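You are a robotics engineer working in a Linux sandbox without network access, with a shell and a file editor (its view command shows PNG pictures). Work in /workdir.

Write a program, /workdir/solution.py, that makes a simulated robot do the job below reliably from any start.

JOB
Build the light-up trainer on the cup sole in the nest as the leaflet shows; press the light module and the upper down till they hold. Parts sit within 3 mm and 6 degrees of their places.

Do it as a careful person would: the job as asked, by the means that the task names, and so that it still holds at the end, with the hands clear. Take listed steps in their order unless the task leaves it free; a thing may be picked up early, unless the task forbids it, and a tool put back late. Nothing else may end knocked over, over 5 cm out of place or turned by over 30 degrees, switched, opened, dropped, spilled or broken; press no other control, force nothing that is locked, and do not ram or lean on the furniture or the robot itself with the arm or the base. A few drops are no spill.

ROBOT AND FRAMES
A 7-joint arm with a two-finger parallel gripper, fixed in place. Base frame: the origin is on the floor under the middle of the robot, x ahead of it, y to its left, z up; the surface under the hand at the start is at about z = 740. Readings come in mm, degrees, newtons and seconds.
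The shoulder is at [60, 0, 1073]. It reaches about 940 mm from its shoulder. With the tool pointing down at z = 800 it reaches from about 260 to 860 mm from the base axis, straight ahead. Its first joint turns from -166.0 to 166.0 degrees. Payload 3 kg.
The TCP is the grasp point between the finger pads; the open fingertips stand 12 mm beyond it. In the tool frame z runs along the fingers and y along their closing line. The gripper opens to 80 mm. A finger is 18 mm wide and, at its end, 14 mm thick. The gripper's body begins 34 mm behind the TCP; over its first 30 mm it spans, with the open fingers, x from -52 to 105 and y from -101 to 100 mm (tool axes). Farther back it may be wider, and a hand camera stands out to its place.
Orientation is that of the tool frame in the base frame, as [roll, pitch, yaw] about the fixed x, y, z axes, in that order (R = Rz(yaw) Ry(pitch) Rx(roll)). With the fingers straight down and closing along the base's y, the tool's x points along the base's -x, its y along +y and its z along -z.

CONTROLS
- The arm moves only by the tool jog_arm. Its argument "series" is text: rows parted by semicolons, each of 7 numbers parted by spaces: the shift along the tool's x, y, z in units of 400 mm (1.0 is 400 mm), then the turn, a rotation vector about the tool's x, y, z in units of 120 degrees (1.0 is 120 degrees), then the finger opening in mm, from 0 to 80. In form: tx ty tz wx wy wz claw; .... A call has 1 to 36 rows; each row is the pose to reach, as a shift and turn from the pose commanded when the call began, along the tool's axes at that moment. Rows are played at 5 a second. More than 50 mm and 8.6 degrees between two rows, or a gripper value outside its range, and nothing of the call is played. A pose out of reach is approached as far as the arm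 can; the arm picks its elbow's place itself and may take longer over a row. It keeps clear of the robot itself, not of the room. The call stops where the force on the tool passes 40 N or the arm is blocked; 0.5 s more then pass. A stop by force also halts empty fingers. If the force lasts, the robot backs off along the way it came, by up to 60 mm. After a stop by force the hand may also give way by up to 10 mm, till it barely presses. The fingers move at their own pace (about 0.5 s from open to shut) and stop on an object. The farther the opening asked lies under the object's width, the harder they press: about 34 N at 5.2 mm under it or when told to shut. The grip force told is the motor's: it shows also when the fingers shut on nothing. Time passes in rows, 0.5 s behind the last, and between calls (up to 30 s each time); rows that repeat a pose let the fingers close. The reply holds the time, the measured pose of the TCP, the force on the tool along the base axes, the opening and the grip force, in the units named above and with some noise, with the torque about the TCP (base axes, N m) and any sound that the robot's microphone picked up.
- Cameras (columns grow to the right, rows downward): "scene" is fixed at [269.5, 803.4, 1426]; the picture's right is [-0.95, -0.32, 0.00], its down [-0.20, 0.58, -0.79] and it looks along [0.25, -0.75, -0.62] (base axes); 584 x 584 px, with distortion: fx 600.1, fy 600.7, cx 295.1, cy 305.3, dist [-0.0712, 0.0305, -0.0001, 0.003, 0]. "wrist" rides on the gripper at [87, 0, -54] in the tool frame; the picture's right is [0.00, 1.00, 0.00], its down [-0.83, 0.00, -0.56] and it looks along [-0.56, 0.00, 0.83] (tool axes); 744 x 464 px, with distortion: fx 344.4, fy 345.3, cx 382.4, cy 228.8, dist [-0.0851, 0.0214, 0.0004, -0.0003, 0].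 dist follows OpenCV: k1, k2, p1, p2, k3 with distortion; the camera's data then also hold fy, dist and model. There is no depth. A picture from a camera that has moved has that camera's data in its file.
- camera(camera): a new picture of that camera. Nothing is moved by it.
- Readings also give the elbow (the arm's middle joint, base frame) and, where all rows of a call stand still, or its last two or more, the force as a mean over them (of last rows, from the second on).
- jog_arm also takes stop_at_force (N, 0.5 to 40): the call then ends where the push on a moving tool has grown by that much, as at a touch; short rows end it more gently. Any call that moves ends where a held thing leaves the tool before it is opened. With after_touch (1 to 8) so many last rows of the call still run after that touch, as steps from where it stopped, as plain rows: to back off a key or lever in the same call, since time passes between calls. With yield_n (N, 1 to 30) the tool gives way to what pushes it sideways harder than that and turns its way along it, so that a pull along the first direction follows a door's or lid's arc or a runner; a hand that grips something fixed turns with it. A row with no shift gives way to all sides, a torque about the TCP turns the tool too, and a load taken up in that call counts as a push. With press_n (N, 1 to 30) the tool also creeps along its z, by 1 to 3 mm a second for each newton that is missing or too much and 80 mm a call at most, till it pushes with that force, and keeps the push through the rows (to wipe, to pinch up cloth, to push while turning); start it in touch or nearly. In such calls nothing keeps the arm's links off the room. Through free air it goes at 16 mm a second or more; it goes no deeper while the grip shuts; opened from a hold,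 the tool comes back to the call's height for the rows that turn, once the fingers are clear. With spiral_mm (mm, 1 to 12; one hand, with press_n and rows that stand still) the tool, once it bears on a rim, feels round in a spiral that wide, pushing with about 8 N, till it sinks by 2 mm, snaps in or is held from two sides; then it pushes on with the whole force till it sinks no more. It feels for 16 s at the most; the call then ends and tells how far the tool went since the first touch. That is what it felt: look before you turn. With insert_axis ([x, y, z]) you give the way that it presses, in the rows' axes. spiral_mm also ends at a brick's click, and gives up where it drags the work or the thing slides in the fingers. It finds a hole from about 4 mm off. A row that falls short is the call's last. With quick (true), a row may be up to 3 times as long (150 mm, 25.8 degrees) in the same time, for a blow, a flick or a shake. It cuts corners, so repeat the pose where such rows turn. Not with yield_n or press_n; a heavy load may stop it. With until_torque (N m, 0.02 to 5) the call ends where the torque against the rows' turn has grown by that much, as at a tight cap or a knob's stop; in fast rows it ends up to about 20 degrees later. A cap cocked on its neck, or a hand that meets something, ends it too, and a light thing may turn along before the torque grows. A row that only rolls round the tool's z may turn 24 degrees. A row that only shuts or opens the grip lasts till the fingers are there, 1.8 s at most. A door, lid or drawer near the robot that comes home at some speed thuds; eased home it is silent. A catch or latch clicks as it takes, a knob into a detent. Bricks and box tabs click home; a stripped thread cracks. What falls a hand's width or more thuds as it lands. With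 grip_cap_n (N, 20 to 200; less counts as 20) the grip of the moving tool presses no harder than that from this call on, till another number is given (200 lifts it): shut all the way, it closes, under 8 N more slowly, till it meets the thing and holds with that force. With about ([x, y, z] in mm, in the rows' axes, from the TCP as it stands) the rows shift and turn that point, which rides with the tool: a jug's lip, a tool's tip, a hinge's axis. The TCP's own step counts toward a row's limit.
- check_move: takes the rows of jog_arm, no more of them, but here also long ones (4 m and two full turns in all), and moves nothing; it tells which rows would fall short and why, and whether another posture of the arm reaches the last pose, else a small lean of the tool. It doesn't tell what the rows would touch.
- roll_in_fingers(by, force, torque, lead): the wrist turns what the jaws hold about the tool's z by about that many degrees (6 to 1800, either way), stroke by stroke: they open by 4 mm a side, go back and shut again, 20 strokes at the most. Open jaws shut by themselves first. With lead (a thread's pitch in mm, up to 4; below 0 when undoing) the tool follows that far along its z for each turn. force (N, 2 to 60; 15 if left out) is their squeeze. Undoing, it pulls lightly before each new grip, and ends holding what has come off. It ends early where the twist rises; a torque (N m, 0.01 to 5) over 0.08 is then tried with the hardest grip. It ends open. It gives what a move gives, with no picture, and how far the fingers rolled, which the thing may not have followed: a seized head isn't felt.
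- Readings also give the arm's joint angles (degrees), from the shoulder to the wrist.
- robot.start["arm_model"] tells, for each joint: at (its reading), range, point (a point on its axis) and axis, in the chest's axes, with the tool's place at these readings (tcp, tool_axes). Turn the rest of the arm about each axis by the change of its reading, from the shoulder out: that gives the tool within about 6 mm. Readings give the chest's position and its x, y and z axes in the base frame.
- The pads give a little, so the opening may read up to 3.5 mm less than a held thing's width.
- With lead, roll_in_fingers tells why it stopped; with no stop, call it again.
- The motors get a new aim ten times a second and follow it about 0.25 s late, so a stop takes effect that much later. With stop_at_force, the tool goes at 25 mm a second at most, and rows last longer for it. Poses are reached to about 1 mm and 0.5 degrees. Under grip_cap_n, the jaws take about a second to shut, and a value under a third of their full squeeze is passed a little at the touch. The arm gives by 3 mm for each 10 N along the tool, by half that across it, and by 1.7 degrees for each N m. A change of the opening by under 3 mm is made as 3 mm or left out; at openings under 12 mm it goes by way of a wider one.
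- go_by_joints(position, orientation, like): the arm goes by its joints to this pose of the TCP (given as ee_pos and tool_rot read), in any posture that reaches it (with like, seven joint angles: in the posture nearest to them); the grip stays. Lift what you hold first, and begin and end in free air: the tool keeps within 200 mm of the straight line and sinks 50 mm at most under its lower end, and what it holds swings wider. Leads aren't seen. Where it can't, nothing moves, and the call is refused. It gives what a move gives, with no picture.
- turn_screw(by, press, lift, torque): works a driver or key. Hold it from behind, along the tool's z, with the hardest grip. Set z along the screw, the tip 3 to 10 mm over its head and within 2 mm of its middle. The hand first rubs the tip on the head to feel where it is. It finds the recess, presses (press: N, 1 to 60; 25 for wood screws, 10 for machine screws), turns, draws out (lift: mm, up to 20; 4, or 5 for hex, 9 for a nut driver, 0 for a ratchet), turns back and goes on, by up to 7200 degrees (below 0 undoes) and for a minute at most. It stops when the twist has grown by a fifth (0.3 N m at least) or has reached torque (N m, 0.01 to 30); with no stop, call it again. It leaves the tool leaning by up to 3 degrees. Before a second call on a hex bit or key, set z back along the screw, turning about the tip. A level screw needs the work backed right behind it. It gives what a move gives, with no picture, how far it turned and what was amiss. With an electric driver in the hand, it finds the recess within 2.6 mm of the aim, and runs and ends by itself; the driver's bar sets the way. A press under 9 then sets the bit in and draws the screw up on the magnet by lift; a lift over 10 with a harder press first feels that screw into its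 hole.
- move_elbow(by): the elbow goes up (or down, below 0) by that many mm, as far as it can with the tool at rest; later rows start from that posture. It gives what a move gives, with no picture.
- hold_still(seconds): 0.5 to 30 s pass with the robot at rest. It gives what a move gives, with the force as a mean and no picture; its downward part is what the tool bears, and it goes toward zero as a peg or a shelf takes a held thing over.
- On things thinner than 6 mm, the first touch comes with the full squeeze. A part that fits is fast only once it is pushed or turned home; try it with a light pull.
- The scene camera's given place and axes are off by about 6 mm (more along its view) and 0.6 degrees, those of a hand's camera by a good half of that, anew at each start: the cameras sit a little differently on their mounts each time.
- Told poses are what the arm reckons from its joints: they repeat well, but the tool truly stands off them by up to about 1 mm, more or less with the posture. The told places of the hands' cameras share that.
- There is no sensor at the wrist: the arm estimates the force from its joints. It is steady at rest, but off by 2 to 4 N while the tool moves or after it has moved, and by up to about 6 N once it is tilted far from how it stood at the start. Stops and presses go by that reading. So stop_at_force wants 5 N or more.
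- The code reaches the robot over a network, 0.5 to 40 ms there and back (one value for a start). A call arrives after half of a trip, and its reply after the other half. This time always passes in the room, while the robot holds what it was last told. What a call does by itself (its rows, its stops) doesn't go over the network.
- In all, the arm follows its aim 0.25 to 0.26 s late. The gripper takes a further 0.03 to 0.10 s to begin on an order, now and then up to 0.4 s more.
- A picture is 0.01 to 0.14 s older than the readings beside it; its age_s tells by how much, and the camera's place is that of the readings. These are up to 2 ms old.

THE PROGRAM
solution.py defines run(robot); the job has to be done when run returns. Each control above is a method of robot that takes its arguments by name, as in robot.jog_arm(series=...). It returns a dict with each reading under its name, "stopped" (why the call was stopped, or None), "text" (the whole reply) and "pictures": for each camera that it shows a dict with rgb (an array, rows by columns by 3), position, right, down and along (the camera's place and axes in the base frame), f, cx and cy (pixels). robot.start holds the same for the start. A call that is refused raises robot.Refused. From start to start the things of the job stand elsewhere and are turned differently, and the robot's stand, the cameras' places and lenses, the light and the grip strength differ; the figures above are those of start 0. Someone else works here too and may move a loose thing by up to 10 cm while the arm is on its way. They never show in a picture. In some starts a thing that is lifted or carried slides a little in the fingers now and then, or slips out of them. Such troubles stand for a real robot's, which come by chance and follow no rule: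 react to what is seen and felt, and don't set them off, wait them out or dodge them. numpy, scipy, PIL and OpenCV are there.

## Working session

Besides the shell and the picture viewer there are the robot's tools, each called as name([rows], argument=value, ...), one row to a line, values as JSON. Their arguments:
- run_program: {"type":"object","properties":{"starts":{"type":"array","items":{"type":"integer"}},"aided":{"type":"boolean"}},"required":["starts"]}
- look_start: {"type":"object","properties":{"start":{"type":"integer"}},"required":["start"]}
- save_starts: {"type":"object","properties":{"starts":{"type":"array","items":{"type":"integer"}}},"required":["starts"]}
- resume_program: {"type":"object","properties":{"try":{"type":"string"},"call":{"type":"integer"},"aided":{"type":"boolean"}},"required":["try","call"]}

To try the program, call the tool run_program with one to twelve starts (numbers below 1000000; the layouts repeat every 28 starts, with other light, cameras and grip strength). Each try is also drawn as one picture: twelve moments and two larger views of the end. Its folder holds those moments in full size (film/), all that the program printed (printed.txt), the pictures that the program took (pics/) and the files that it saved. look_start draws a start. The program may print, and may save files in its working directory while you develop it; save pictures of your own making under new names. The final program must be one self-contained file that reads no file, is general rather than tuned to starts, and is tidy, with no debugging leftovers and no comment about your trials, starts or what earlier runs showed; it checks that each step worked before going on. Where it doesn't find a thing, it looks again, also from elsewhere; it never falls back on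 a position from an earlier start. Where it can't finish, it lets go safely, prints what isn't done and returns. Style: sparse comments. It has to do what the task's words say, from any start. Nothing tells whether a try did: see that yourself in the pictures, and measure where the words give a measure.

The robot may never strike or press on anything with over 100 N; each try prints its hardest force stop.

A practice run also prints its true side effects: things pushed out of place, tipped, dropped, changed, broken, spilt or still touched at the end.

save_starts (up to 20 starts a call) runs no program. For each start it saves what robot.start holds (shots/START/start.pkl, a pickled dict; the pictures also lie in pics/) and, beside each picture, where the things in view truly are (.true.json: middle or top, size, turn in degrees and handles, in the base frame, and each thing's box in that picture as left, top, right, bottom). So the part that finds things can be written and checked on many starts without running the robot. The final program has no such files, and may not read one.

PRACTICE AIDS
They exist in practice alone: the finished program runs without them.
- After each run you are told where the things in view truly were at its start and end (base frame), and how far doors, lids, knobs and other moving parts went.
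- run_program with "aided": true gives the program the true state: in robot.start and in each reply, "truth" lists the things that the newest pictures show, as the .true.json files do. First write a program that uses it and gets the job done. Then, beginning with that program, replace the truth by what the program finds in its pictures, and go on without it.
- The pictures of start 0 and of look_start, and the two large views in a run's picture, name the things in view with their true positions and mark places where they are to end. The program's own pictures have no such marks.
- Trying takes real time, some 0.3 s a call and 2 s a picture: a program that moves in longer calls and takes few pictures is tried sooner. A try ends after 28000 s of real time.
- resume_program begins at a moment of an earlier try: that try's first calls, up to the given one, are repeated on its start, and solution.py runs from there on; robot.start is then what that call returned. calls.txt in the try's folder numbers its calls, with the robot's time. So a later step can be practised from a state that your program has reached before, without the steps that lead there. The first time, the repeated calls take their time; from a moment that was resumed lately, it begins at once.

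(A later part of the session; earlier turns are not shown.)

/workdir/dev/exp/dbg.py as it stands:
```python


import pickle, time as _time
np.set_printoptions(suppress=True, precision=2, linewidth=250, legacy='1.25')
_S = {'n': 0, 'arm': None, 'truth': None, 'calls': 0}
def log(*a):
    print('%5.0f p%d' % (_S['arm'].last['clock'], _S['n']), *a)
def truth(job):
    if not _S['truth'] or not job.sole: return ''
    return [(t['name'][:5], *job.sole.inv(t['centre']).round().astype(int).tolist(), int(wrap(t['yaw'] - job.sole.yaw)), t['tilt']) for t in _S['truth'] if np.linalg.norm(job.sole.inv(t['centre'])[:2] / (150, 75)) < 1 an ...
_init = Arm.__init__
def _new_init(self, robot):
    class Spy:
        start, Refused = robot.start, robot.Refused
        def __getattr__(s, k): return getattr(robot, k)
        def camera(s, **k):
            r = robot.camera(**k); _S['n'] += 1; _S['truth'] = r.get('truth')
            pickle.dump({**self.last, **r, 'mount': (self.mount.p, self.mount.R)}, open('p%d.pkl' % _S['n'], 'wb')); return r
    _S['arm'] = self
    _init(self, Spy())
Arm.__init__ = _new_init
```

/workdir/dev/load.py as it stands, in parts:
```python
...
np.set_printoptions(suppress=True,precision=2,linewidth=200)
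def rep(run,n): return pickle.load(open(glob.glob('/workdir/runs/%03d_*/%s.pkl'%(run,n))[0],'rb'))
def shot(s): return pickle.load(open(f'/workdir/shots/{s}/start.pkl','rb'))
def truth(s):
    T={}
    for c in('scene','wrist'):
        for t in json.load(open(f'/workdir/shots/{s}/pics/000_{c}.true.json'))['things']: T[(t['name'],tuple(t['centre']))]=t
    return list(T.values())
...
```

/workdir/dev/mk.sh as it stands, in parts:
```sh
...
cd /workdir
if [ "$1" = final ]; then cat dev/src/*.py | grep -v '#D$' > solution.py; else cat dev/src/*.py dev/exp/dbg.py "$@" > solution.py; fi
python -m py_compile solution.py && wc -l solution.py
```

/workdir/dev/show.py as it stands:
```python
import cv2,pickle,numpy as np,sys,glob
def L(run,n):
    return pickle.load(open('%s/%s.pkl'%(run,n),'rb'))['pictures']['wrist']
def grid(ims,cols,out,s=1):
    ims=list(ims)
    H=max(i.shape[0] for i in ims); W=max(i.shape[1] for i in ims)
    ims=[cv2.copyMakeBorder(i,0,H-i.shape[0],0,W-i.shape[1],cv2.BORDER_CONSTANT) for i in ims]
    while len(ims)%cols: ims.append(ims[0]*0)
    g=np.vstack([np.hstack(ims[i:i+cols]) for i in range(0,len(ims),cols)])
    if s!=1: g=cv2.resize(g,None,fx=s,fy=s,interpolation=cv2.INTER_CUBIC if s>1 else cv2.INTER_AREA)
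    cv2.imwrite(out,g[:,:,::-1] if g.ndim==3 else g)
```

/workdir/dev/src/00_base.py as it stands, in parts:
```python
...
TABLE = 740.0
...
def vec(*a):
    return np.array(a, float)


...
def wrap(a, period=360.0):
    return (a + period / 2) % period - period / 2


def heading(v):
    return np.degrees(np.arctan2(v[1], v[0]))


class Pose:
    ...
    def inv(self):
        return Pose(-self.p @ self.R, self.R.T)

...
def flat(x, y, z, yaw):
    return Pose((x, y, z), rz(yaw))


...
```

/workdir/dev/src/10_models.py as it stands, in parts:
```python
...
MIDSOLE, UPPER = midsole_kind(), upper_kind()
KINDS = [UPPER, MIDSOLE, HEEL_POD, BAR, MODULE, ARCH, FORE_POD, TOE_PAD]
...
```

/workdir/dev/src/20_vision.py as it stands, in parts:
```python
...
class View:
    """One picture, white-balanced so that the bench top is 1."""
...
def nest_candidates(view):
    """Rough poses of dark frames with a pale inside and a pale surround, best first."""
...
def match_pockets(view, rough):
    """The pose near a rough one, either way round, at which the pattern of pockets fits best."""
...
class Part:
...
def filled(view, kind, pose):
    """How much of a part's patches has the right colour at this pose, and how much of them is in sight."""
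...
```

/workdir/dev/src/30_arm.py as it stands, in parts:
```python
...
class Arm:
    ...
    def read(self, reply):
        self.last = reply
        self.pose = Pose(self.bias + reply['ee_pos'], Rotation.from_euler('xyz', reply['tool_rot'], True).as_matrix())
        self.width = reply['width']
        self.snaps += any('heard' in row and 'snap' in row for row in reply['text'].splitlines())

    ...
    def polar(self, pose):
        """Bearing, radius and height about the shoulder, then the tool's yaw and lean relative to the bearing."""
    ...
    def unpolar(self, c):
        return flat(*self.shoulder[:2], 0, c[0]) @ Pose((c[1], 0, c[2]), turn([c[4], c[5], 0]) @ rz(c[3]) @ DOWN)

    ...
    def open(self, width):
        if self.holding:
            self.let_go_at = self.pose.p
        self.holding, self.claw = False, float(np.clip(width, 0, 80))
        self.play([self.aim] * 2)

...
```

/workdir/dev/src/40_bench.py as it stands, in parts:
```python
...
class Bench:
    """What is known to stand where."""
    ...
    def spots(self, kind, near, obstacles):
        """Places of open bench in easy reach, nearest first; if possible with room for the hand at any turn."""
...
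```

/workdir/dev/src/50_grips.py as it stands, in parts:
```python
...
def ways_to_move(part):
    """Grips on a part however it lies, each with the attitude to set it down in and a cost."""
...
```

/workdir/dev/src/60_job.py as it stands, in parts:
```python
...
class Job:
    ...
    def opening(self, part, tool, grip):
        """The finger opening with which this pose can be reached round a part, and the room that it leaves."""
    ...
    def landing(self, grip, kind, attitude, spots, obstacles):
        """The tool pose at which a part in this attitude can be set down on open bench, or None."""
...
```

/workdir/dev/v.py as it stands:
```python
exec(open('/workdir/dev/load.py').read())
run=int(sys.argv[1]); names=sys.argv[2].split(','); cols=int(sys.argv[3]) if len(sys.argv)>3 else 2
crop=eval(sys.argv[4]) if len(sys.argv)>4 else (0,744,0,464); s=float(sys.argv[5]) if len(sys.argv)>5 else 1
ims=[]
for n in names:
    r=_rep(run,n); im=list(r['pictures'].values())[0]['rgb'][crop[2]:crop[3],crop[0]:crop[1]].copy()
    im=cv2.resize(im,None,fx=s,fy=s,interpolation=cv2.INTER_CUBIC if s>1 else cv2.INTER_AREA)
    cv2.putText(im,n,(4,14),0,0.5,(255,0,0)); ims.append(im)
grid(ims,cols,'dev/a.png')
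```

```bash
cd /workdir; python - <<'E'
p='dev/exp/dbg.py'; s=open(p).read()
s=s.replace("""    print('%5.0f p%d' % (_S['arm'].last['clock'], _S['n']), *a)""","""    with open('log.txt', 'a') as f: _print('%5.0f p%d' % (_S['arm'].last['clock'], _S['n']), *a, file=f)
_print = print
def print(*a):
    log(*a); _print(*[str(x)[:90] for x in a])""")
open(p,'w').write(s)
E
cut -c1-250 runs/027_start12/printed.txt | head -32; echo; grep -n -m1 -B14 Trouble runs/027_start6/printed.txt | cut -c1-250;  grep -m1 -A3 Trouble runs/027_start6/printed.txt | cut -c1-350; echo; grep -m1 -B6 -A8 Trouble runs/027_start1/printed.txt | cut -c1-250; echo; grep -B4 -A4 Trouble runs/027_start22/printed.txt | cut -c1-250
```

```text
    5 p1 nest 0.8006216 (540.3 464.2 761.6 | 0.0 0.0 -46.0)
   26 p6 calibrated (-0.7 1.7 1.2 | 0.3 0.3 -0.9) (540.1 463.7 761.1 | 0.0 0.0 -44.4) 0.17444847485362755
   57 p14 survey [('forefoot pod', [576.0, 561.0, 748.0], 0, 0.92), ('heel pod', [845.0, 251.0, 748.0], 0, 0.94), ('heel pod', [723.0, 398.0, 748.0], 0, 0.95), ('light bar', [781.0, 352.0, 748.0], 0, 0.85), ('light bar', [686.0, 273.0, 748.0], 0, 0.8
   61 p15 examine heel pod [((542.9 320.8 740.0 | 0.0 0.0 8.7), 0.96)]
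   64 p16 last look heel pod (-0.4 -0.3 0.0 | 0.0 0.0 0.0) [1. 1. 1.] opening 36.0
   73 p17 gripped 17.3 held (0.0 0.0 -0.0 | 0.0 0.0 0.0) seen (-0.4 0.0 -1.5 | 0.0 0.5 -0.0) 0.78 N 37.5
   79 p18 hover heel pod slide [-0.27  0.    0.4 ] 0.0 0.9 17.3 38.5
   88 p18 lower [0. 0.] [-0.47  0.39 -1.26] tip 3.32
   98 p18 felt [-86.1   0.    8.4] 10.62
  104 p19 sits heel pod (0.0 0.0 0.0 | 0.0 0.0 0.0) 0.0 0.0 [('heel ', -1, 33, 89, 108, 12), ('cup s', -7, 2, 12, -1, 4)]
Trouble: the heel pod does not sit right
  104 p19   at (-0.4 27.2 104.7 | -179.9 -26.1 -89.9) 17.3 None [('heel ', -1, 33, 89, 108, 12), ('cup s', -7, 2, 12, -1, 4)]
  117 p22 strays []
  117 p22 search heel pod None [('heel ', -89, -10, 109, -105, 21), ('cup s', -7, 2, 12, -1, 4)]
  120 p23 examine heel pod [((724.3 400.1 740.0 | 0.0 0.0 -0.6), 0.97)]
  125 p24 last look heel pod (0.2 1.0 0.0 | 0.0 0.0 0.0) [1. 1. 1.] opening 36.0
  134 p25 gripped 17.3 held (0.1 0.0 -0.0 | 0.0 0.0 0.0) seen (-0.6 0.0 -1.3 | 0.0 0.6 -0.0) 0.92 N 37.7
  139 p26 hover heel pod slide [ 0.18 -0.    0.03] -0.4 0.71 17.3 36.4
  150 p26 lower [0. 0.] [-0.55  2.48 13.44] tip 18.0
  159 p26 lower [1.2 0. ] [ 1.76  0.83 13.34] tip 17.9
  169 p26 lower [0.6 1. ] [ 0.51  2.96 12.94] tip 17.5
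  179 p26 lower [-0.6  1. ] [-0.62  2.55 12.54] tip 17.1
  189 p26 lower [-1.2  0. ] [-1.27  1.35 12.74] tip 17.3
  199 p26 lower [-0.6 -1. ] [-1.14 -0.06 12.54] tip 17.1
  209 p26 lower [ 0.6 -1. ] [ 0.55 -0.22 12.54] tip 17.1
  219 p26 lower [ 1.9 -1.1] [ 1.82 -0.66 12.44] tip 17.0
  229 p26 lower [1.9 1.1] [ 1.86  3.02 12.44] tip 17.0
  239 p26 lower [0.  2.2] [ 0.37  3.1  12.14] tip 16.7
  249 p26 lower [-1.9  1.1] [-1.4   2.2  12.34] tip 16.9
  259 p26 lower [-1.9 -1.1] [-1.79 -0.83 12.14] tip 16.7
  269 p26 lower [ 0.  -2.2] [ 0.33 -1.14 12.24] tip 16.8
Trouble: the heel pod does not go in

18-  158 p25 examine heel pod [((462.8 185.1 740.0 | 0.0 0.0 9.1), 0.96)]
19-  161 p26 last look heel pod (-0.1 0.3 0.0 | 0.0 0.0 0.0) [1.   1.   0.91] opening 36.0
20-  173 p27 gripped 17.5 held (0.0 0.0 0.2 | 0.0 0.0 0.0) seen (-0.6 0.0 -0.7 | 0.0 1.3 0.0) 0.82 N 28.7
21-  181 p28 hover heel pod slide [-0.36 -0.    0.42] -0.7 0.46 17.5 29.2
22-  192 p28 lower [0. 0.] [-0.2   0.32  3.47] tip 8.27
23-  202 p28 felt [-64.  -15.5   8.4] -0.63
24-  206 p29 sits heel pod (-0.8 -0.1 0.0 | 0.0 0.0 0.0) 0.68 1.0 [('heel ', -64, -15, 1, -12, 0), ('heel ', -64, 16, 1, 74, 0), ('heel ', -88, 1, 1, 16, 0), ('cup s', 1, 2, 5, 0, 0)]
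25-  208 p30 examine light bar [((230.9 576.9 740.0 | 0.0 0.0 140.6), 0.84)]
26-  210 p31 last look light bar (0.0 0.7 0.0 | 0.0 0.0 0.3) [0.95 1.   0.93] opening 46.0
27-  219 p32 gripped 28.7 held (0.1 0.0 0.1 | 0.0 0.0 0.0) seen (0.8 0.0 -1.6 | 0.0 1.9 -0.0) 0.83 N 24.1
28-  223 p33 hover light bar slide [-2.04  0.    2.5 ] -4.3 0.94 28.7 23.7
29-  235 p33 lower [0. 0.] [0.05 0.26 2.8 ] tip 9.55
30-  243 p33 felt [-27.   22.    8.4] 3.25
31-  247 p34 sits light bar (-1.3 1.9 0.0 | 0.0 0.0 -0.1) 0.53 0.93 [('light', -27, 27, 4, 179, 26), ('cup s', 0, 1, 5, 0, 0)]
32:Trouble: the light bar does not sit right
Trouble: the light bar does not sit right
  247 p34   at (0.0 27.1 104.6 | -179.9 -26.1 -90.1) 0.0 None [('light', -27, 27, 4, 179, 26), ('cup s', 0, 1, 5, 0, 0)]
  259 p37 strays [((358.2 605.9 755.3 | 79.1 0.9 135.1), 0.66), ((358.2 605.9 755.3 | 79.3 0.7 135.1), 0.66), ((362.1 607.5 743.9 | 60.4 -11.1 140.0), 0.52)]
  259 p37 search light bar ((-27.9 22.6 -6.1 | 79.1 0.9 180.0), array([-27.88,  29.95,  -4.7 ]), False) [('light', -27, 27, 4, 179, 26), ('cup s', 0, 1, 5, 0, 0)]

   62 p16 last look heel pod (-0.1 -0.1 0.0 | 0.0 0.0 0.0) [1.   0.48 1.  ] opening 36.0
   71 p17 gripped 17.6 held (0.2 0.0 -0.1 | 0.0 0.0 0.0) seen (1.9 0.0 -2.2 | -0.0 -0.7 0.0) 0.91 N 34.9
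   79 p18 hover heel pod slide [-2.06 -0.    2.04] 1.2 1.0 17.6 35.1
   87 p18 lower [0. 0.] [-0.1   0.21 -1.98] tip 4.06
   96 p18 felt [-86.1   0.    8.4] 11.96
  102 p19 sits heel pod (0.0 0.0 0.0 | 0.0 0.0 0.0) 0.0 0.0 [('heel ', 0, 29, 88, 33, 6), ('cup s', 1, 0, 5, 0, 0)]
Trouble: the heel pod does not sit right
  102 p19   at (-1.0 27.1 104.5 | -179.7 -26.0 -90.0) 17.6 None [('heel ', 0, 29, 88, 33, 6), ('cup s', 1, 0, 5, 0, 0)]
  116 p22 strays []
  116 p22 search heel pod None [('heel ', -86, -8, 107, -175, 3), ('cup s', 1, 0, 5, 0, 0)]
  119 p23 examine heel pod [((582.9 588.1 740.0 | 0.0 0.0 -3.3), 0.96), ((596.7 372.1 740.0 | 0.0 0.0 -8.4), 0.93)]
  125 p24 last look heel pod (0.3 0.2 0.0 | 0.0 0.0 0.0) [1.   1.   0.74] opening 36.0
  137 p24 missed 11.5 20.0
Trouble: the fingers missed the heel pod
  139 p24   at (-5.1 159.9 46.3 | -179.8 -0.1 -78.6) 36.4 None [('cup s', 1, 0, 5, 0, 0)]
```

```bash
cd /workdir; ls dev/exp; python - <<'E'
import re
s=open('dev/load.py').read()
s=s.replace("def rep(run,n): return pickle.load(open(glob.glob('/workdir/runs/%03d_*/%s.pkl'%(run,n))[0],'rb'))",
"def rep(run,n): return pickle.load(open(glob.glob('/workdir/runs/%s/%s.pkl'%('%03d_*'%run if isinstance(run,int) else '%03d_start%s'%tuple(map(int,run.split(':'))),n))[0],'rb'))")
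open('dev/load.py','w').write(s)
s=open('dev/v.py').read().replace("run=int(sys.argv[1])","run=sys.argv[1] if ':' in sys.argv[1] else int(sys.argv[1])")
open('dev/v.py','w').write(s)
E
python dev/v.py 27:6 p32,p33,p34,p35,p36,p37 3 "(200,560,120,440)" 1.4; sed -n 33,50p runs/027_start6/printed.txt | cut -c1-260; awk '$2>76 && $2<100' runs/027_start12/calls.txt
```

```text
common.py
dbg.py
e1.py
e10.py
e11.py
e12.py
e13.py
e14.py
e2.py
e3.py
e4.py
e5.py
e6.py
e7.py
e8.py
e9.py
  247 p34   at (0.0 27.1 104.6 | -179.9 -26.1 -90.1) 0.0 None [('light', -27, 27, 4, 179, 26), ('cup s', 0, 1, 5, 0, 0)]
  259 p37 strays [((358.2 605.9 755.3 | 79.1 0.9 135.1), 0.66), ((358.2 605.9 755.3 | 79.3 0.7 135.1), 0.66), ((362.1 607.5 743.9 | 60.4 -11.1 140.0), 0.52)]
  259 p37 search light bar ((-27.9 22.6 -6.1 | 79.1 0.9 180.0), array([-27.88,  29.95,  -4.7 ]), False) [('light', -27, 27, 4, 179, 26), ('cup s', 0, 1, 5, 0, 0)]
Trouble: the light bar cannot be taken where it lies
  259 p37   at (-28.9 18.2 123.0 | 180.0 -16.7 68.5) 0.0 None [('light', -27, 27, 4, 179, 26), ('cup s', 0, 1, 5, 0, 0)]
  274 p40 strays [((367.6 613.9 756.2 | -52.7 4.1 134.5), 0.6), ((358.8 604.9 754.8 | 75.4 0.1 134.3), 0.5)]
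  274 p40 search light bar ((-26.8 34.9 -5.2 | -52.7 4.1 179.4), array([-27.23,  28.91,  -0.64]), False) [('light', -27, 27, 4, 179, 26), ('cup s', 0, 1, 5, 0, 0)]
  274 p40 shift light bar [ 63. 682. 774.  99.   0.  -0.] [ 72. 516. 761. -60.  -0.  -0.]
  284 p41 last look light bar (0.1 -0.2 -0.3 | -0.3 -2.9 2.2) [0.44 1.   0.33] opening 31.6
  295 p42 gripped 24.4 held (-0.2 0.0 0.2 | 0.0 0.0 0.0) seen (-0.2 -0.0 0.2 | 0.0 0.0 0.0) 0.0 N 29.3
Trouble: the part left the fingers
  304 p42   at (-42.9 -155.4 29.5 | -179.9 -0.1 -123.0) 13.2 None [('light', -27, 27, 5, -178, 15), ('cup s', 2, 1, 5, 0, 0)]
  315 p45 strays [((295.9 546.5 773.0 | 29.8 -41.3 -86.2), 0.15)]
  315 p45 search light bar None [('light', -24, 0, 15, 169, 50), ('cup s', -1, -26, 17, -10, 0)]
  319 p46 examine light bar [((475.7 267.6 740.0 | 0.0 0.0 61.8), 0.71)]
  323 p47 last look light bar (-0.5 -0.6 0.0 | 0.0 0.0 0.3) [0.88 1.   0.75] opening 46.0
  332 p48 gripped 28.7 held (-0.4 0.0 0.0 | 0.0 0.0 0.0) seen (-0.4 -0.0 0.0 | -0.0 -1.6 0.0) 0.91 N 28.8
  339 p49 hover light bar slide [0.   0.   0.15] -0.2 0.86 28.7 28.9
48 78.9 s jog_arm
49 78.9 s camera
50 80.4 s jog_arm
51 81.6 s jog_arm
52 82.7 s jog_arm
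53 83.8 s jog_arm
54 84.9 s jog_arm
55 86.7 s jog_arm
56 88.4 s jog_arm
57 89.8 s jog_arm
58 91.4 s jog_arm
59 92.9 s jog_arm
60 94.0 s jog_arm
61 95.3 s jog_arm
62 96.7 s jog_arm
63 98.1 s jog_arm
64 99.6 s jog_arm
```

View /workdir/dev/a.png

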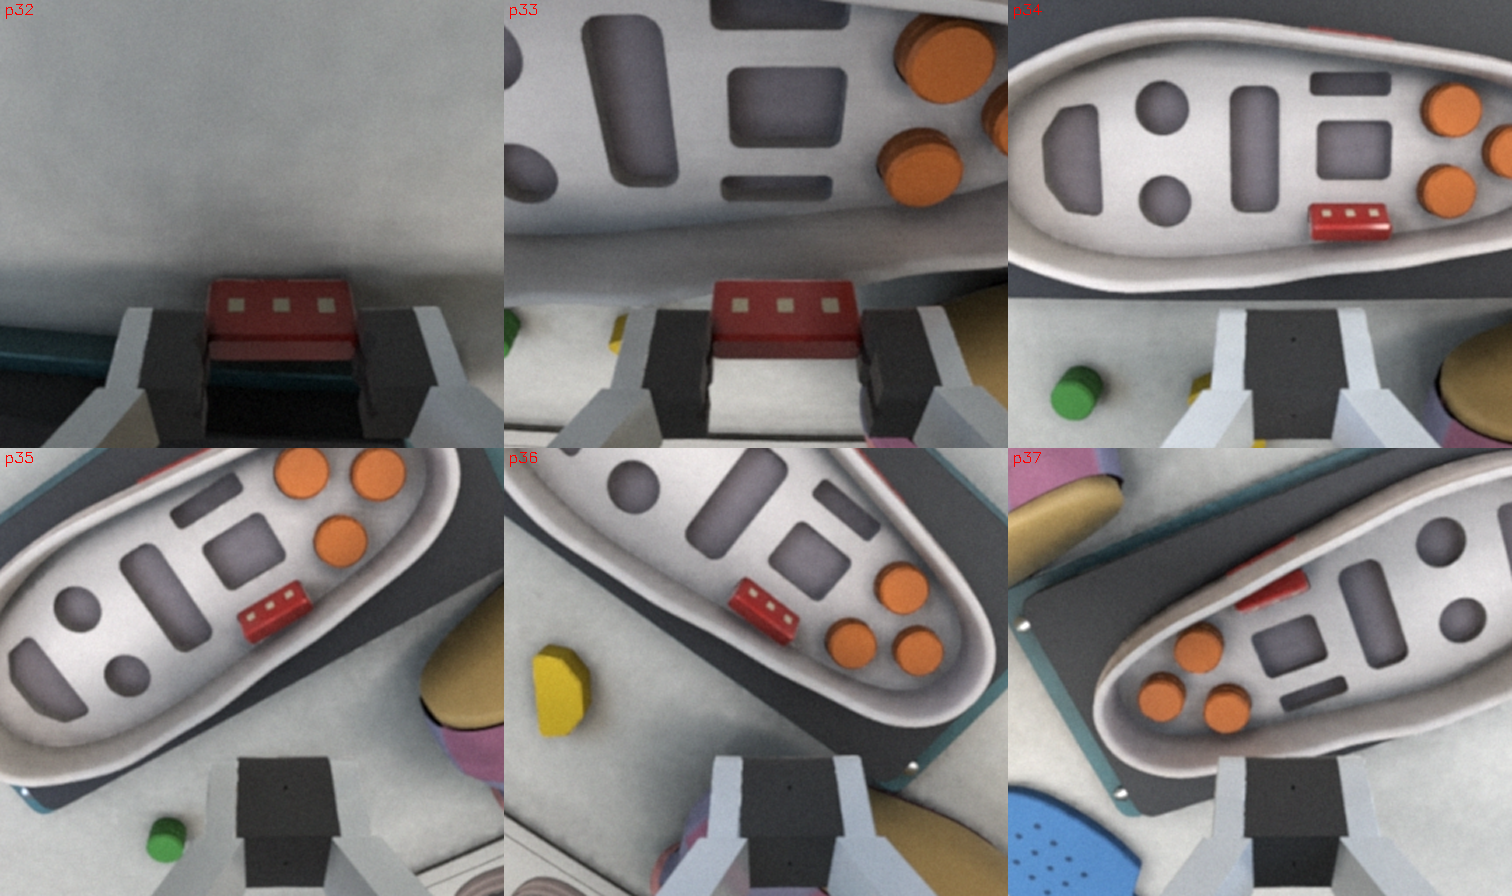

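```bash
cd /workdir; sed -n 1,40p dev/exp/e14.py | cut -c1-200; python dev/v.py 27:12 p17,p18,p19 3 "(200,560,120,440)" 1.4; cp dev/a.png dev/b.png;  python dev/v.py 27:1 p17,p18,p19 3 "(200,560,120,440)" 1.4; python -c "
import cv2,numpy as np
cv2.imwrite('dev/a.png',np.vstack([cv2.imread('dev/b.png'),cv2.imread('dev/a.png')]))"; awk '$2>76 && $2<100' runs/027_start1/calls.txt
```

```text
def exact(arm, pose, within=0.3):
    arm.move(pose); off = np.zeros(3)
    for k in range(6):
        e = arm.pose.p - pose.p
        if np.linalg.norm(e[:2]) < within: break
        off -= 0.6 * e
        arm.play([pose + off + 2.5 * UP, pose + off, pose + off])
    return k
def tt(arm, name, sole):
    return [(sole.inv(t['centre']).round(1).tolist(), int(wrap(t['yaw'] - sole.yaw)), t['tilt'], t['foot_top_z']) for t in arm.truth if t['name'] == name]
def heard(arm):
    return [l for l in arm.last['text'].split('\n') if 'heard' in l]
def run(robot):
    arm = Arm(robot); arm.mount = Pose((1.9, 1.1, 1.6), turn([-0.2, 0.2, -0.3]))
    sole = flat(609.8, 47.7, 761.5, -90)
    U = flat(439, -186, 740, 154)
    keep(arm, 'x'); print(tt(arm, 'lasted upper', U))
    G = pointing((-64.6, -1.2, 114), 90)
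    arm.claw = 76
    hop(arm, U @ G + 30 * UP, 880); keep(arm, 'a'); exact(arm, U @ G); arm.grip(0); say(arm); keep(arm, 'b'); print(tt(arm, 'lasted upper', U))
    held = arm.pose.inv @ U
    arm.move(arm.aim + 30 * UP, 8); keep(arm, 'c'); print(tt(arm, 'lasted upper', U))
    S = sole @ flat(0.65, 1.23, 16.3, 0)
    T = S @ held.inv
    hop(arm, T + 25 * UP, 920); keep(arm, 'd'); keep(arm, 's', 'scene'); print(tt(arm, 'lasted upper', sole))
    exact(arm, T + 12 * UP); keep(arm, 'e'); print(tt(arm, 'lasted upper', sole))
    arm.touch(T - 4 * UP, 8); say(arm); print(T.inv @ arm.pose); keep(arm, 'f'); print(tt(arm, 'lasted upper', sole))
    arm.grip(76); arm.move(arm.aim + 40 * UP); keep(arm, 'g'); print(tt(arm, 'lasted upper', sole), tt(arm, 'cup sole', sole), tt(arm, 'midsole', sole))
    arm.grip(0)
    P = sole @ pointing((-50, 0, 16.3 + 115 + 12), 90)
    arm.move(P + 15 * UP); arm.touch(P - 5 * UP); print(P.inv @ arm.pose)
    for f in (10, 15, 20, 25, 30):
        arm.play([arm.aim] * 6, press_n=f); print(' press', f, P.inv @ arm.pose, arm.force, heard(arm))
    arm.move(P + 50 * UP); keep(arm, 'h'); keep(arm, 's2', 'scene'); print(tt(arm, 'lasted upper', sole), tt(arm, 'cup sole', sole))
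48 78.2 s jog_arm
49 79.0 s move_elbow
50 79.0 s camera
51 80.3 s jog_arm
52 81.5 s jog_arm
53 82.6 s jog_arm
54 83.7 s jog_arm
55 84.8 s jog_arm
56 86.9 s jog_arm
57 88.3 s jog_arm
58 89.8 s jog_arm
59 91.4 s jog_arm
60 92.3 s jog_arm
61 93.6 s jog_arm
62 94.8 s jog_arm
63 96.0 s jog_arm
64 97.5 s jog_arm
```

View /workdir/dev/a.png

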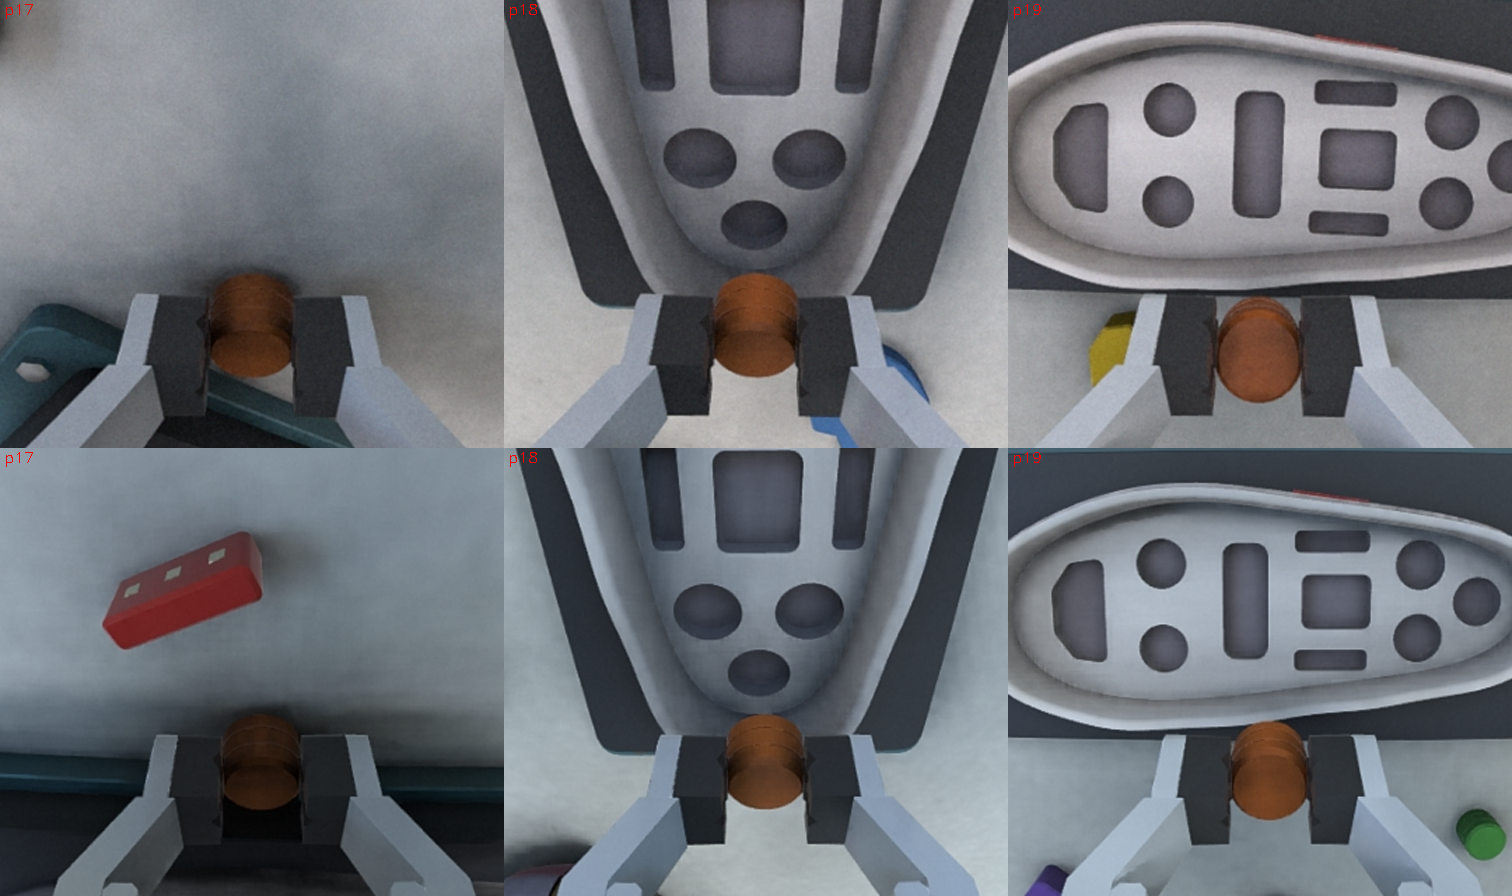

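```bash
cd /workdir; cp solution.py dev/solution_dbg.py; cat > solution.py <<'E'
import numpy as np
def run(robot):
    def show(tag, r):
        t = robot.camera(camera='wrist').get('truth', []) if tag[0] == '*' else []
        print(tag, r['ee_pos'], r['ft_force'], r['width'], r['gripper_force'], r.get('stopped'), [(x['name'], x['centre'], x['tilt']) for x in t if x['name'] in ('cup sole', 'heel pod')])
    def jog(rows, **k):
        return robot.jog_arm(series='; '.join('%f %f %f 0 0 0 %f' % (x / 400, y / 400, z / 400, w) for x, y, z, w in rows), **k)
    show('*start', robot.start)
    show('*open', jog([(0, 0, 0, 23)] * 3))
    for k in range(6):
        show('*toe' if k % 2 else 'toe', jog([(2, 0, 0, 23)]))
    show('*up', jog([(0, 0, -5 * k, 23) for k in range(1, 6)]))
E
```

```text
(no output)
```

resume_program(try="027_start12", call=56, aided=true)

```text
start 12: the program ran to its end; ended at 96 s after 14 calls; force stops 0; side effects: none; picture: runs/028_start12/film.png
truly, at the start (base frame, mm): heel pod middle [724.0, 400.0, 747.0], turned -161.0 degrees; heel pod middle [542.0, 322.0, 747.0], turned 105.0 degrees; heel pod middle [844.0, 252.0, 747.0], turned -118.0 degrees; forefoot pod middle [577.0, 564.0, 747.0], turned 104.0 degrees; forefoot pod middle [586.0, 95.0, 747.0], turned -163.0 degrees; light bar middle [686.0, 276.0, 747.0], turned -78.0 degrees; light bar middle [781.0, 354.0, 747.0], turned 25.0 degrees; arch support middle [899.0, 276.0, 747.0], turned -83.0 degrees; toe pad middle [657.0, 490.0, 748.0], turned -42.0 degrees; midsole middle [288.0, 610.0, 744.0], turned 152.0 degrees; light module middle [583.0, 238.0, 747.0], turned -110.0 degrees; lasted upper middle [391.0, 809.0, 774.0], turned 37.0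 degrees
truly, at the end (base frame, mm): heel pod middle [724.0, 400.0, 747.0], turned -161.0 degrees; heel pod middle [476.0, 526.0, 762.0], turned 153.0 degrees; heel pod middle [844.0, 252.0, 747.0], turned -118.0 degrees; forefoot pod middle [577.0, 564.0, 747.0], turned 104.0 degrees; forefoot pod middle [586.0, 95.0, 747.0], turned -163.0 degrees; light bar middle [686.0, 276.0, 747.0], turned -78.0 degrees; light bar middle [781.0, 354.0, 747.0], turned 25.0 degrees; arch support middle [899.0, 276.0, 747.0], turned -83.0 degrees; toe pad middle [657.0, 490.0, 748.0], turned -42.0 degrees; midsole middle [288.0, 610.0, 744.0], turned 152.0 degrees; light module middle [583.0, 238.0, 747.0], turned -110.0 degrees; lasted upper middle [391.0, 809.0, 774.0], turned 37.0 degrees; cup sole middle [540.0, 464.0, 766.0], turned -45.0 degrees; leaflet middle [757.0, 652.0, 873.0], turned -46.0 degrees
*start [481.7, 520.9, 776.3] [1.4, -0.8, 3.3] 17.3 37.3 None [('heel pod', [724.0, 400.0, 747.0], 0), ('heel pod', [476.0, 527.0, 762.0], 2), ('heel pod', [844.0, 252.0, 747.0], 0), ('cup sole', [540.0, 465.0, 766.0], 0)]
*open [481.7, 521.0, 777.0] [0.7, -1.3, 4.6] 20.1 0.0 None [('heel pod', [724.0, 400.0, 747.0], 0), ('heel pod', [476.0, 527.0, 763.0], 1), ('heel pod', [844.0, 252.0, 747.0], 0), ('cup sole', [540.0, 465.0, 766.0], 0)]
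toe [481.8, 520.8, 777.1] [0.1, 1.9, 4.2] 20.1 0.1 None []
*toe [482.0, 520.6, 777.2] [-2.2, 3.9, 4.3] 19.7 0.1 None [('heel pod', [724.0, 400.0, 747.0], 0), ('heel pod', [476.0, 526.0, 763.0], 1), ('heel pod', [844.0, 252.0, 747.0], 0), ('cup sole', [540.0, 464.0, 766.0], 0)]
toe [482.0, 520.6, 777.2] [-5.0, 5.2, 4.0] 19.7 0.0 None []
*toe [482.0, 520.6, 777.2] [-7.3, 8.0, 4.3] 19.7 0.1 None [('heel pod', [724.0, 400.0, 747.0], 0), ('heel pod', [476.0, 526.0, 763.0], 1), ('heel pod', [844.0, 252.0, 747.0], 0), ('cup sole', [540.0, 464.0, 766.0], 0)]
toe [482.1, 520.6, 777.3] [-9.7, 8.2, 4.7] 19.7 0.0 None []
*toe [487.6, 515.2, 776.5] [0.0, -0.1, 2.8] 23.1 0.1 None [('heel pod', [724.0, 400.0, 747.0], 0), ('heel pod', [476.0, 526.0, 762.0], 0), ('heel pod', [844.0, 252.0, 747.0], 0), ('cup sole', [540.0, 464.0, 766.0], 0)]
*up [490.1, 511.8, 799.6] [1.4, 0.3, -0.1] 23.5 0.2 None [('heel pod', [724.0, 400.0, 747.0], 0), ('heel pod', [476.0, 526.0, 762.0], 0), ('heel pod', [844.0, 252.0, 747.0], 0), ('cup sole', [540.0, 464.0, 766.0], 0)]
```

resume_program(try="027_start1", call=56, aided=true)

```text
start 1: the program ran to its end; ended at 94 s after 14 calls; force stops 0; side effects: none; picture: runs/029_start1/film.png
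truly, at the start (base frame, mm): heel pod middle [584.0, 587.0, 747.0], turned -174.0 degrees; heel pod middle [597.0, 372.0, 747.0], turned 144.0 degrees; heel pod middle [431.0, 391.0, 747.0], turned -7.0 degrees; forefoot pod middle [477.0, 623.0, 747.0], turned -59.0 degrees; forefoot pod middle [640.0, 293.0, 747.0], turned 76.0 degrees; light bar middle [409.0, 345.0, 747.0], turned 162.0 degrees; light bar middle [597.0, 158.0, 747.0], turned -170.0 degrees; arch support middle [652.0, 508.0, 747.0], turned -173.0 degrees; toe pad middle [746.0, 433.0, 748.0], turned 11.0 degrees; midsole middle [235.0, 435.0, 744.0], turned 156.0 degrees; light module middle [516.0, 289.0, 747.0], turned -69.0 degrees; lasted upper middle [299.0, 783.0, 774.0], turned 159.0 degrees; cup sole middle [470.0, 465.0, 766.0], turned -45.0 degrees
truly, at the end (base frame, mm): heel pod middle [584.0, 587.0, 747.0], turned -174.0 degrees; heel pod middle [597.0, 372.0, 747.0], turned 144.0 degrees; heel pod middle [407.0, 527.0, 762.0], turned 79.0 degrees; forefoot pod middle [477.0, 623.0, 747.0], turned -59.0 degrees; forefoot pod middle [640.0, 293.0, 747.0], turned 76.0 degrees; light bar middle [409.0, 345.0, 747.0], turned 162.0 degrees; light bar middle [597.0, 158.0, 747.0], turned -170.0 degrees; arch support middle [652.0, 508.0, 747.0], turned -173.0 degrees; toe pad middle [746.0, 433.0, 748.0], turned 11.0 degrees; midsole middle [235.0, 435.0, 744.0], turned 156.0 degrees; light module middle [516.0, 289.0, 747.0], turned -69.0 degrees; lasted upper middle [299.0, 783.0, 774.0], turned 159.0 degrees; cup sole middle [470.0, 465.0, 766.0], turned -45.0 degrees; leaflet middle [692.0, 692.0, 873.0], turned -45.0 degrees
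*start [410.6, 522.5, 777.5] [0.2, -1.3, 0.0] 17.6 34.9 None [('heel pod', [584.0, 587.0, 747.0], 0), ('heel pod', [597.0, 372.0, 747.0], 0), ('heel pod', [406.0, 527.0, 763.0], 0), ('cup sole', [469.0, 465.0, 766.0], 0)]
*open [410.6, 522.6, 777.6] [0.1, -1.2, 0.3] 20.2 0.0 None [('heel pod', [584.0, 587.0, 747.0], 0), ('heel pod', [597.0, 372.0, 747.0], 0), ('heel pod', [406.0, 527.0, 763.0], 0), ('cup sole', [469.0, 464.0, 766.0], 0)]
toe [410.9, 522.2, 777.7] [-2.6, 1.7, -0.7] 20.2 0.1 None []
*toe [411.0, 522.2, 777.9] [-4.4, 3.1, -0.6] 20.2 0.0 None [('heel pod', [584.0, 587.0, 747.0], 0), ('heel pod', [597.0, 372.0, 747.0], 0), ('heel pod', [407.0, 527.0, 763.0], 0), ('cup sole', [470.0, 464.0, 766.0], 0)]
toe [410.8, 521.9, 777.8] [-6.5, 5.8, -0.1] 19.8 0.1 None []
*toe [415.4, 518.7, 777.9] [-2.3, 0.0, 0.2] 22.0 0.0 None [('heel pod', [584.0, 587.0, 747.0], 0), ('heel pod', [597.0, 372.0, 747.0], 0), ('heel pod', [407.0, 527.0, 763.0], 0), ('cup sole', [470.0, 465.0, 766.0], 0)]
toe [418.5, 515.4, 777.5] [-0.3, -0.9, -0.5] 22.7 0.1 None []
*toe [418.8, 514.3, 777.5] [-0.8, -0.7, -0.3] 22.7 0.1 None [('heel pod', [584.0, 587.0, 747.0], 0), ('heel pod', [597.0, 372.0, 747.0], 0), ('heel pod', [407.0, 527.0, 762.0], 0), ('cup sole', [470.0, 465.0, 766.0], 0)]
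*up [419.1, 513.9, 801.9] [-0.7, -0.8, -1.0] 22.7 0.0 None [('heel pod', [584.0, 587.0, 747.0], 0), ('heel pod', [597.0, 372.0, 747.0], 0), ('heel pod', [407.0, 527.0, 762.0], 0), ('cup sole', [470.0, 465.0, 766.0], 0)]
```

```bash
cd /workdir; cp dev/solution_dbg.py solution.py; cat > dev/layouts.py <<'E'
exec(open('/workdir/dev/load.py').read())
from types import SimpleNamespace as NS
import os
NESTS=pickle.load(open('/workdir/dev/nests.pkl','rb')) if 0 else None
def layout(s):
    """Offline job for a layout, from the truth."""
    st=shot(s); T=truth(s)
    j=Job(NS(start=st)); so=[t for t in T if t['name']=='cup sole']
    if so: sole=flat(*so[0]['centre'][:2],761.5,so[0]['yaw'])@Pose((-0.65,-1.23,0))
    else:
        sole=max([match_pockets(v,r) for v in [View(st,c) for c in ('scene','wrist')] for _,r in nest_candidates(v)],key=lambda f:f[0])[1]
    j.sole=sole; j.bench=Bench(sole,j.arm.shoulder)
    for t in T:
        k=[k for k in KINDS if k.name==t['name']]
        if not k: continue
        k=k[0]
        if k is UPPER:
            v=View(st,'scene'); c=[]
            for rest in k.rests[1:]:
                p=flat(0,0,TABLE,t['yaw'])@rest; p=p+(vec(*t['centre'])-p((0.6,1.2,58)))*(1,1,0); c.append((filled(v,k,p)[0],p))
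            pose=max(c,key=lambda c:c[0])[1]
        else: pose=flat(*t['centre'][:2],TABLE,t['yaw'])
        j.bench.loose.append(Part(k,pose))
    j.arm.aim=j.arm.unpolar(vec(j.arm.polar(sole)[0],550,900,0,0,0))
    return j
def plan_shift(j,part):
    obstacles=j.bench.obstacles(part); spots=j.bench.spots(part.kind,part.middle,obstacles); n=0
    for grip,att,c in sorted(ways_to_move(part),key=lambda m:m[2]):
        o=j.opening(part,part.pose@grip.pose,grip)[0]; n+=bool(o)
        l=o and j.landing(grip,part.kind,att,spots,obstacles)
        if l: return round(c),j.arm.polar(part.pose@grip.pose).round().tolist(),j.arm.polar(l).round().tolist()
    return None,n
E
cat > dev/t22.py <<'E'
exec(open('/workdir/dev/layouts.py').read())
for s in range(28):
    j=layout(s); j.bench.loose=[p for p in j.bench.loose if p.kind is UPPER]; u=j.bench.loose[0]; sh=j.arm.shoulder
    r=lambda p: int(np.linalg.norm((u.pose(p)-sh)[:2]))
    b=heading(u.middle-sh)
    print(s,'roll',int(np.sign(u.pose.R[2,1])),'r cone',r((-64,0,110)),'vamp',r((30,0,25)),'toe',r((95,0,15)),'heel',r((-100,0,15)),'conedir',int(wrap(heading(u.pose.R[:,2])-b)),'bench',j.bench.frame.inv(u.pose((-64,0,110)))[:2].round(),plan_shift(j,u))
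E
python dev/t22.py
```

```text
0 roll 1 r cone 754 vamp 677 toe 679 heel 661 conedir -4 bench [-277.  130.] (30, [24.0, 759.0, 763.0, 180.0, 5.0, 6.0], [30.0, 617.0, 858.0, 90.0, -83.0, -1.0])
1 roll 1 r cone 868 vamp 788 toe 788 heel 775 conedir -3 bench [-308.  178.] (None, 0)
2 roll 1 r cone 803 vamp 747 toe 763 heel 703 conedir -16 bench [ 39. 181.] (None, 0)
3 roll 1 r cone 953 vamp 833 toe 794 heel 896 conedir 30 bench [-386.  299.] (None, 0)
4 roll 1 r cone 733 vamp 656 toe 660 heel 639 conedir -5 bench [-358.   26.] (30, [120.0, 737.0, 763.0, 179.0, 5.0, 6.0], [126.0, 619.0, 858.0, 84.0, -82.0, 9.0])
5 roll 1 r cone 955 vamp 843 toe 778 heel 967 conedir 74 bench [-396.  301.] (None, 0)
6 roll 1 r cone 859 vamp 808 toe 826 heel 758 conedir -19 bench [-114.  186.] (None, 0)
7 roll 1 r cone 715 vamp 825 toe 860 heel 798 conedir -159 bench [-390.   18.] (18, [72.0, 712.0, 763.0, 199.0, 7.0, -41.0], [65.0, 710.0, 858.0, 25.0, 20.0, -43.0])
8 roll 1 r cone 845 vamp 849 toe 893 heel 750 conedir -44 bench [-219.  135.] (None, 0)
9 roll 1 r cone 755 vamp 788 toe 775 heel 855 conedir 154 bench [-319.   37.] (16, [25.0, 753.0, 763.0, 150.0, -29.0, -39.0], [22.0, 679.0, 858.0, 8.0, 6.0, -41.0])
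10 roll 1 r cone 777 vamp 785 toe 760 heel 872 conedir 143 bench [-385.   60.] (16, [39.0, 775.0, 763.0, 139.0, -36.0, -32.0], [31.0, 688.0, 858.0, -1.0, -1.0, -41.0])
11 roll 1 r cone 782 vamp 758 toe 790 heel 682 conedir -32 bench [-170.  150.] (30, [57.0, 787.0, 763.0, -26.0, 8.0, 3.0], [66.0, 717.0, 858.0, 24.0, 33.0, -76.0])
12 roll 1 r cone 792 vamp 915 toe 976 heel 814 conedir -120 bench [-288.   65.] (16, [67.0, 791.0, 763.0, -117.0, 40.0, -27.0], [67.0, 685.0, 858.0, -7.0, -5.0, -41.0])
13 roll 1 r cone 801 vamp 855 toe 853 heel 902 conedir 165 bench [-326.   35.] (16, [81.0, 798.0, 763.0, 162.0, -21.0, -44.0], [80.0, 667.0, 858.0, 10.0, 7.0, -40.0])
14 roll 1 r cone 898 vamp 867 toe 895 heel 797 conedir -28 bench [-250.  137.] (None, 0)
15 roll 1 r cone 751 vamp 869 toe 932 heel 757 conedir -112 bench [-331.   56.] (16, [70.0, 750.0, 763.0, -108.0, 44.0, -21.0], [68.0, 675.0, 858.0, -8.0, -6.0, -41.0])
16 roll 1 r cone 962 vamp 841 toe 801 heel 908 conedir 32 bench [-359.  259.] (None, 0)
17 roll 1 r cone 759 vamp 873 toe 910 heel 838 conedir -156 bench [-198.  -14.] (26, [76.0, 756.0, 763.0, 21.0, 1.0, -19.0], [87.0, 575.0, 858.0, 63.0, -63.0, 32.0])
18 roll 1 r cone 811 vamp 763 toe 713 heel 883 conedir 116 bench [-456.  124.] (16, [34.0, 810.0, 763.0, 113.0, -46.0, -13.0], [22.0, 698.0, 858.0, 8.0, 6.0, -41.0])
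19 roll 1 r cone 858 vamp 845 toe 881 heel 759 conedir -36 bench [-279.  222.] (None, 0)
20 roll 1 r cone 862 vamp 844 toe 806 heel 948 conedir 131 bench [-439.   66.] (26, [84.0, 861.0, 763.0, 124.0, -37.0, -31.0], [77.0, 703.0, 858.0, 3.0, 1.0, -41.0])
21 roll 1 r cone 889 vamp 831 toe 844 heel 789 conedir -15 bench [-239.  188.] (None, 0)
22 roll 1 r cone 736 vamp 797 toe 800 heel 837 conedir 168 bench [-438.    4.] (16, [41.0, 733.0, 763.0, 165.0, -18.0, -45.0], [30.0, 678.0, 858.0, 0.0, 0.0, -41.0])
23 roll 1 r cone 815 vamp 776 toe 800 heel 713 conedir -25 bench [-148.  161.] (None, 1)
24 roll 1 r cone 887 vamp 835 toe 852 heel 786 conedir -18 bench [-163.  197.] (None, 0)
25 roll 1 r cone 743 vamp 826 toe 841 heel 841 conedir -179 bench [-337.    6.] (22, [35.0, 740.0, 763.0, -3.0, -7.0, -31.0], [39.0, 618.0, 858.0, 51.0, -45.0, 37.0])
26 roll 1 r cone 750 vamp 790 toe 781 heel 851 conedir 158 bench [-335.   67.] (16, [70.0, 747.0, 763.0, 154.0, -26.0, -40.0], [65.0, 679.0, 858.0, -5.0, -4.0, -41.0])
27 roll 1 r cone 817 vamp 871 toe 868 heel 918 conedir 164 bench [-317.   27.] (16, [76.0, 813.0, 763.0, 161.0, -21.0, -43.0], [74.0, 662.0, 858.0, -14.0, -10.0, -40.0])
```

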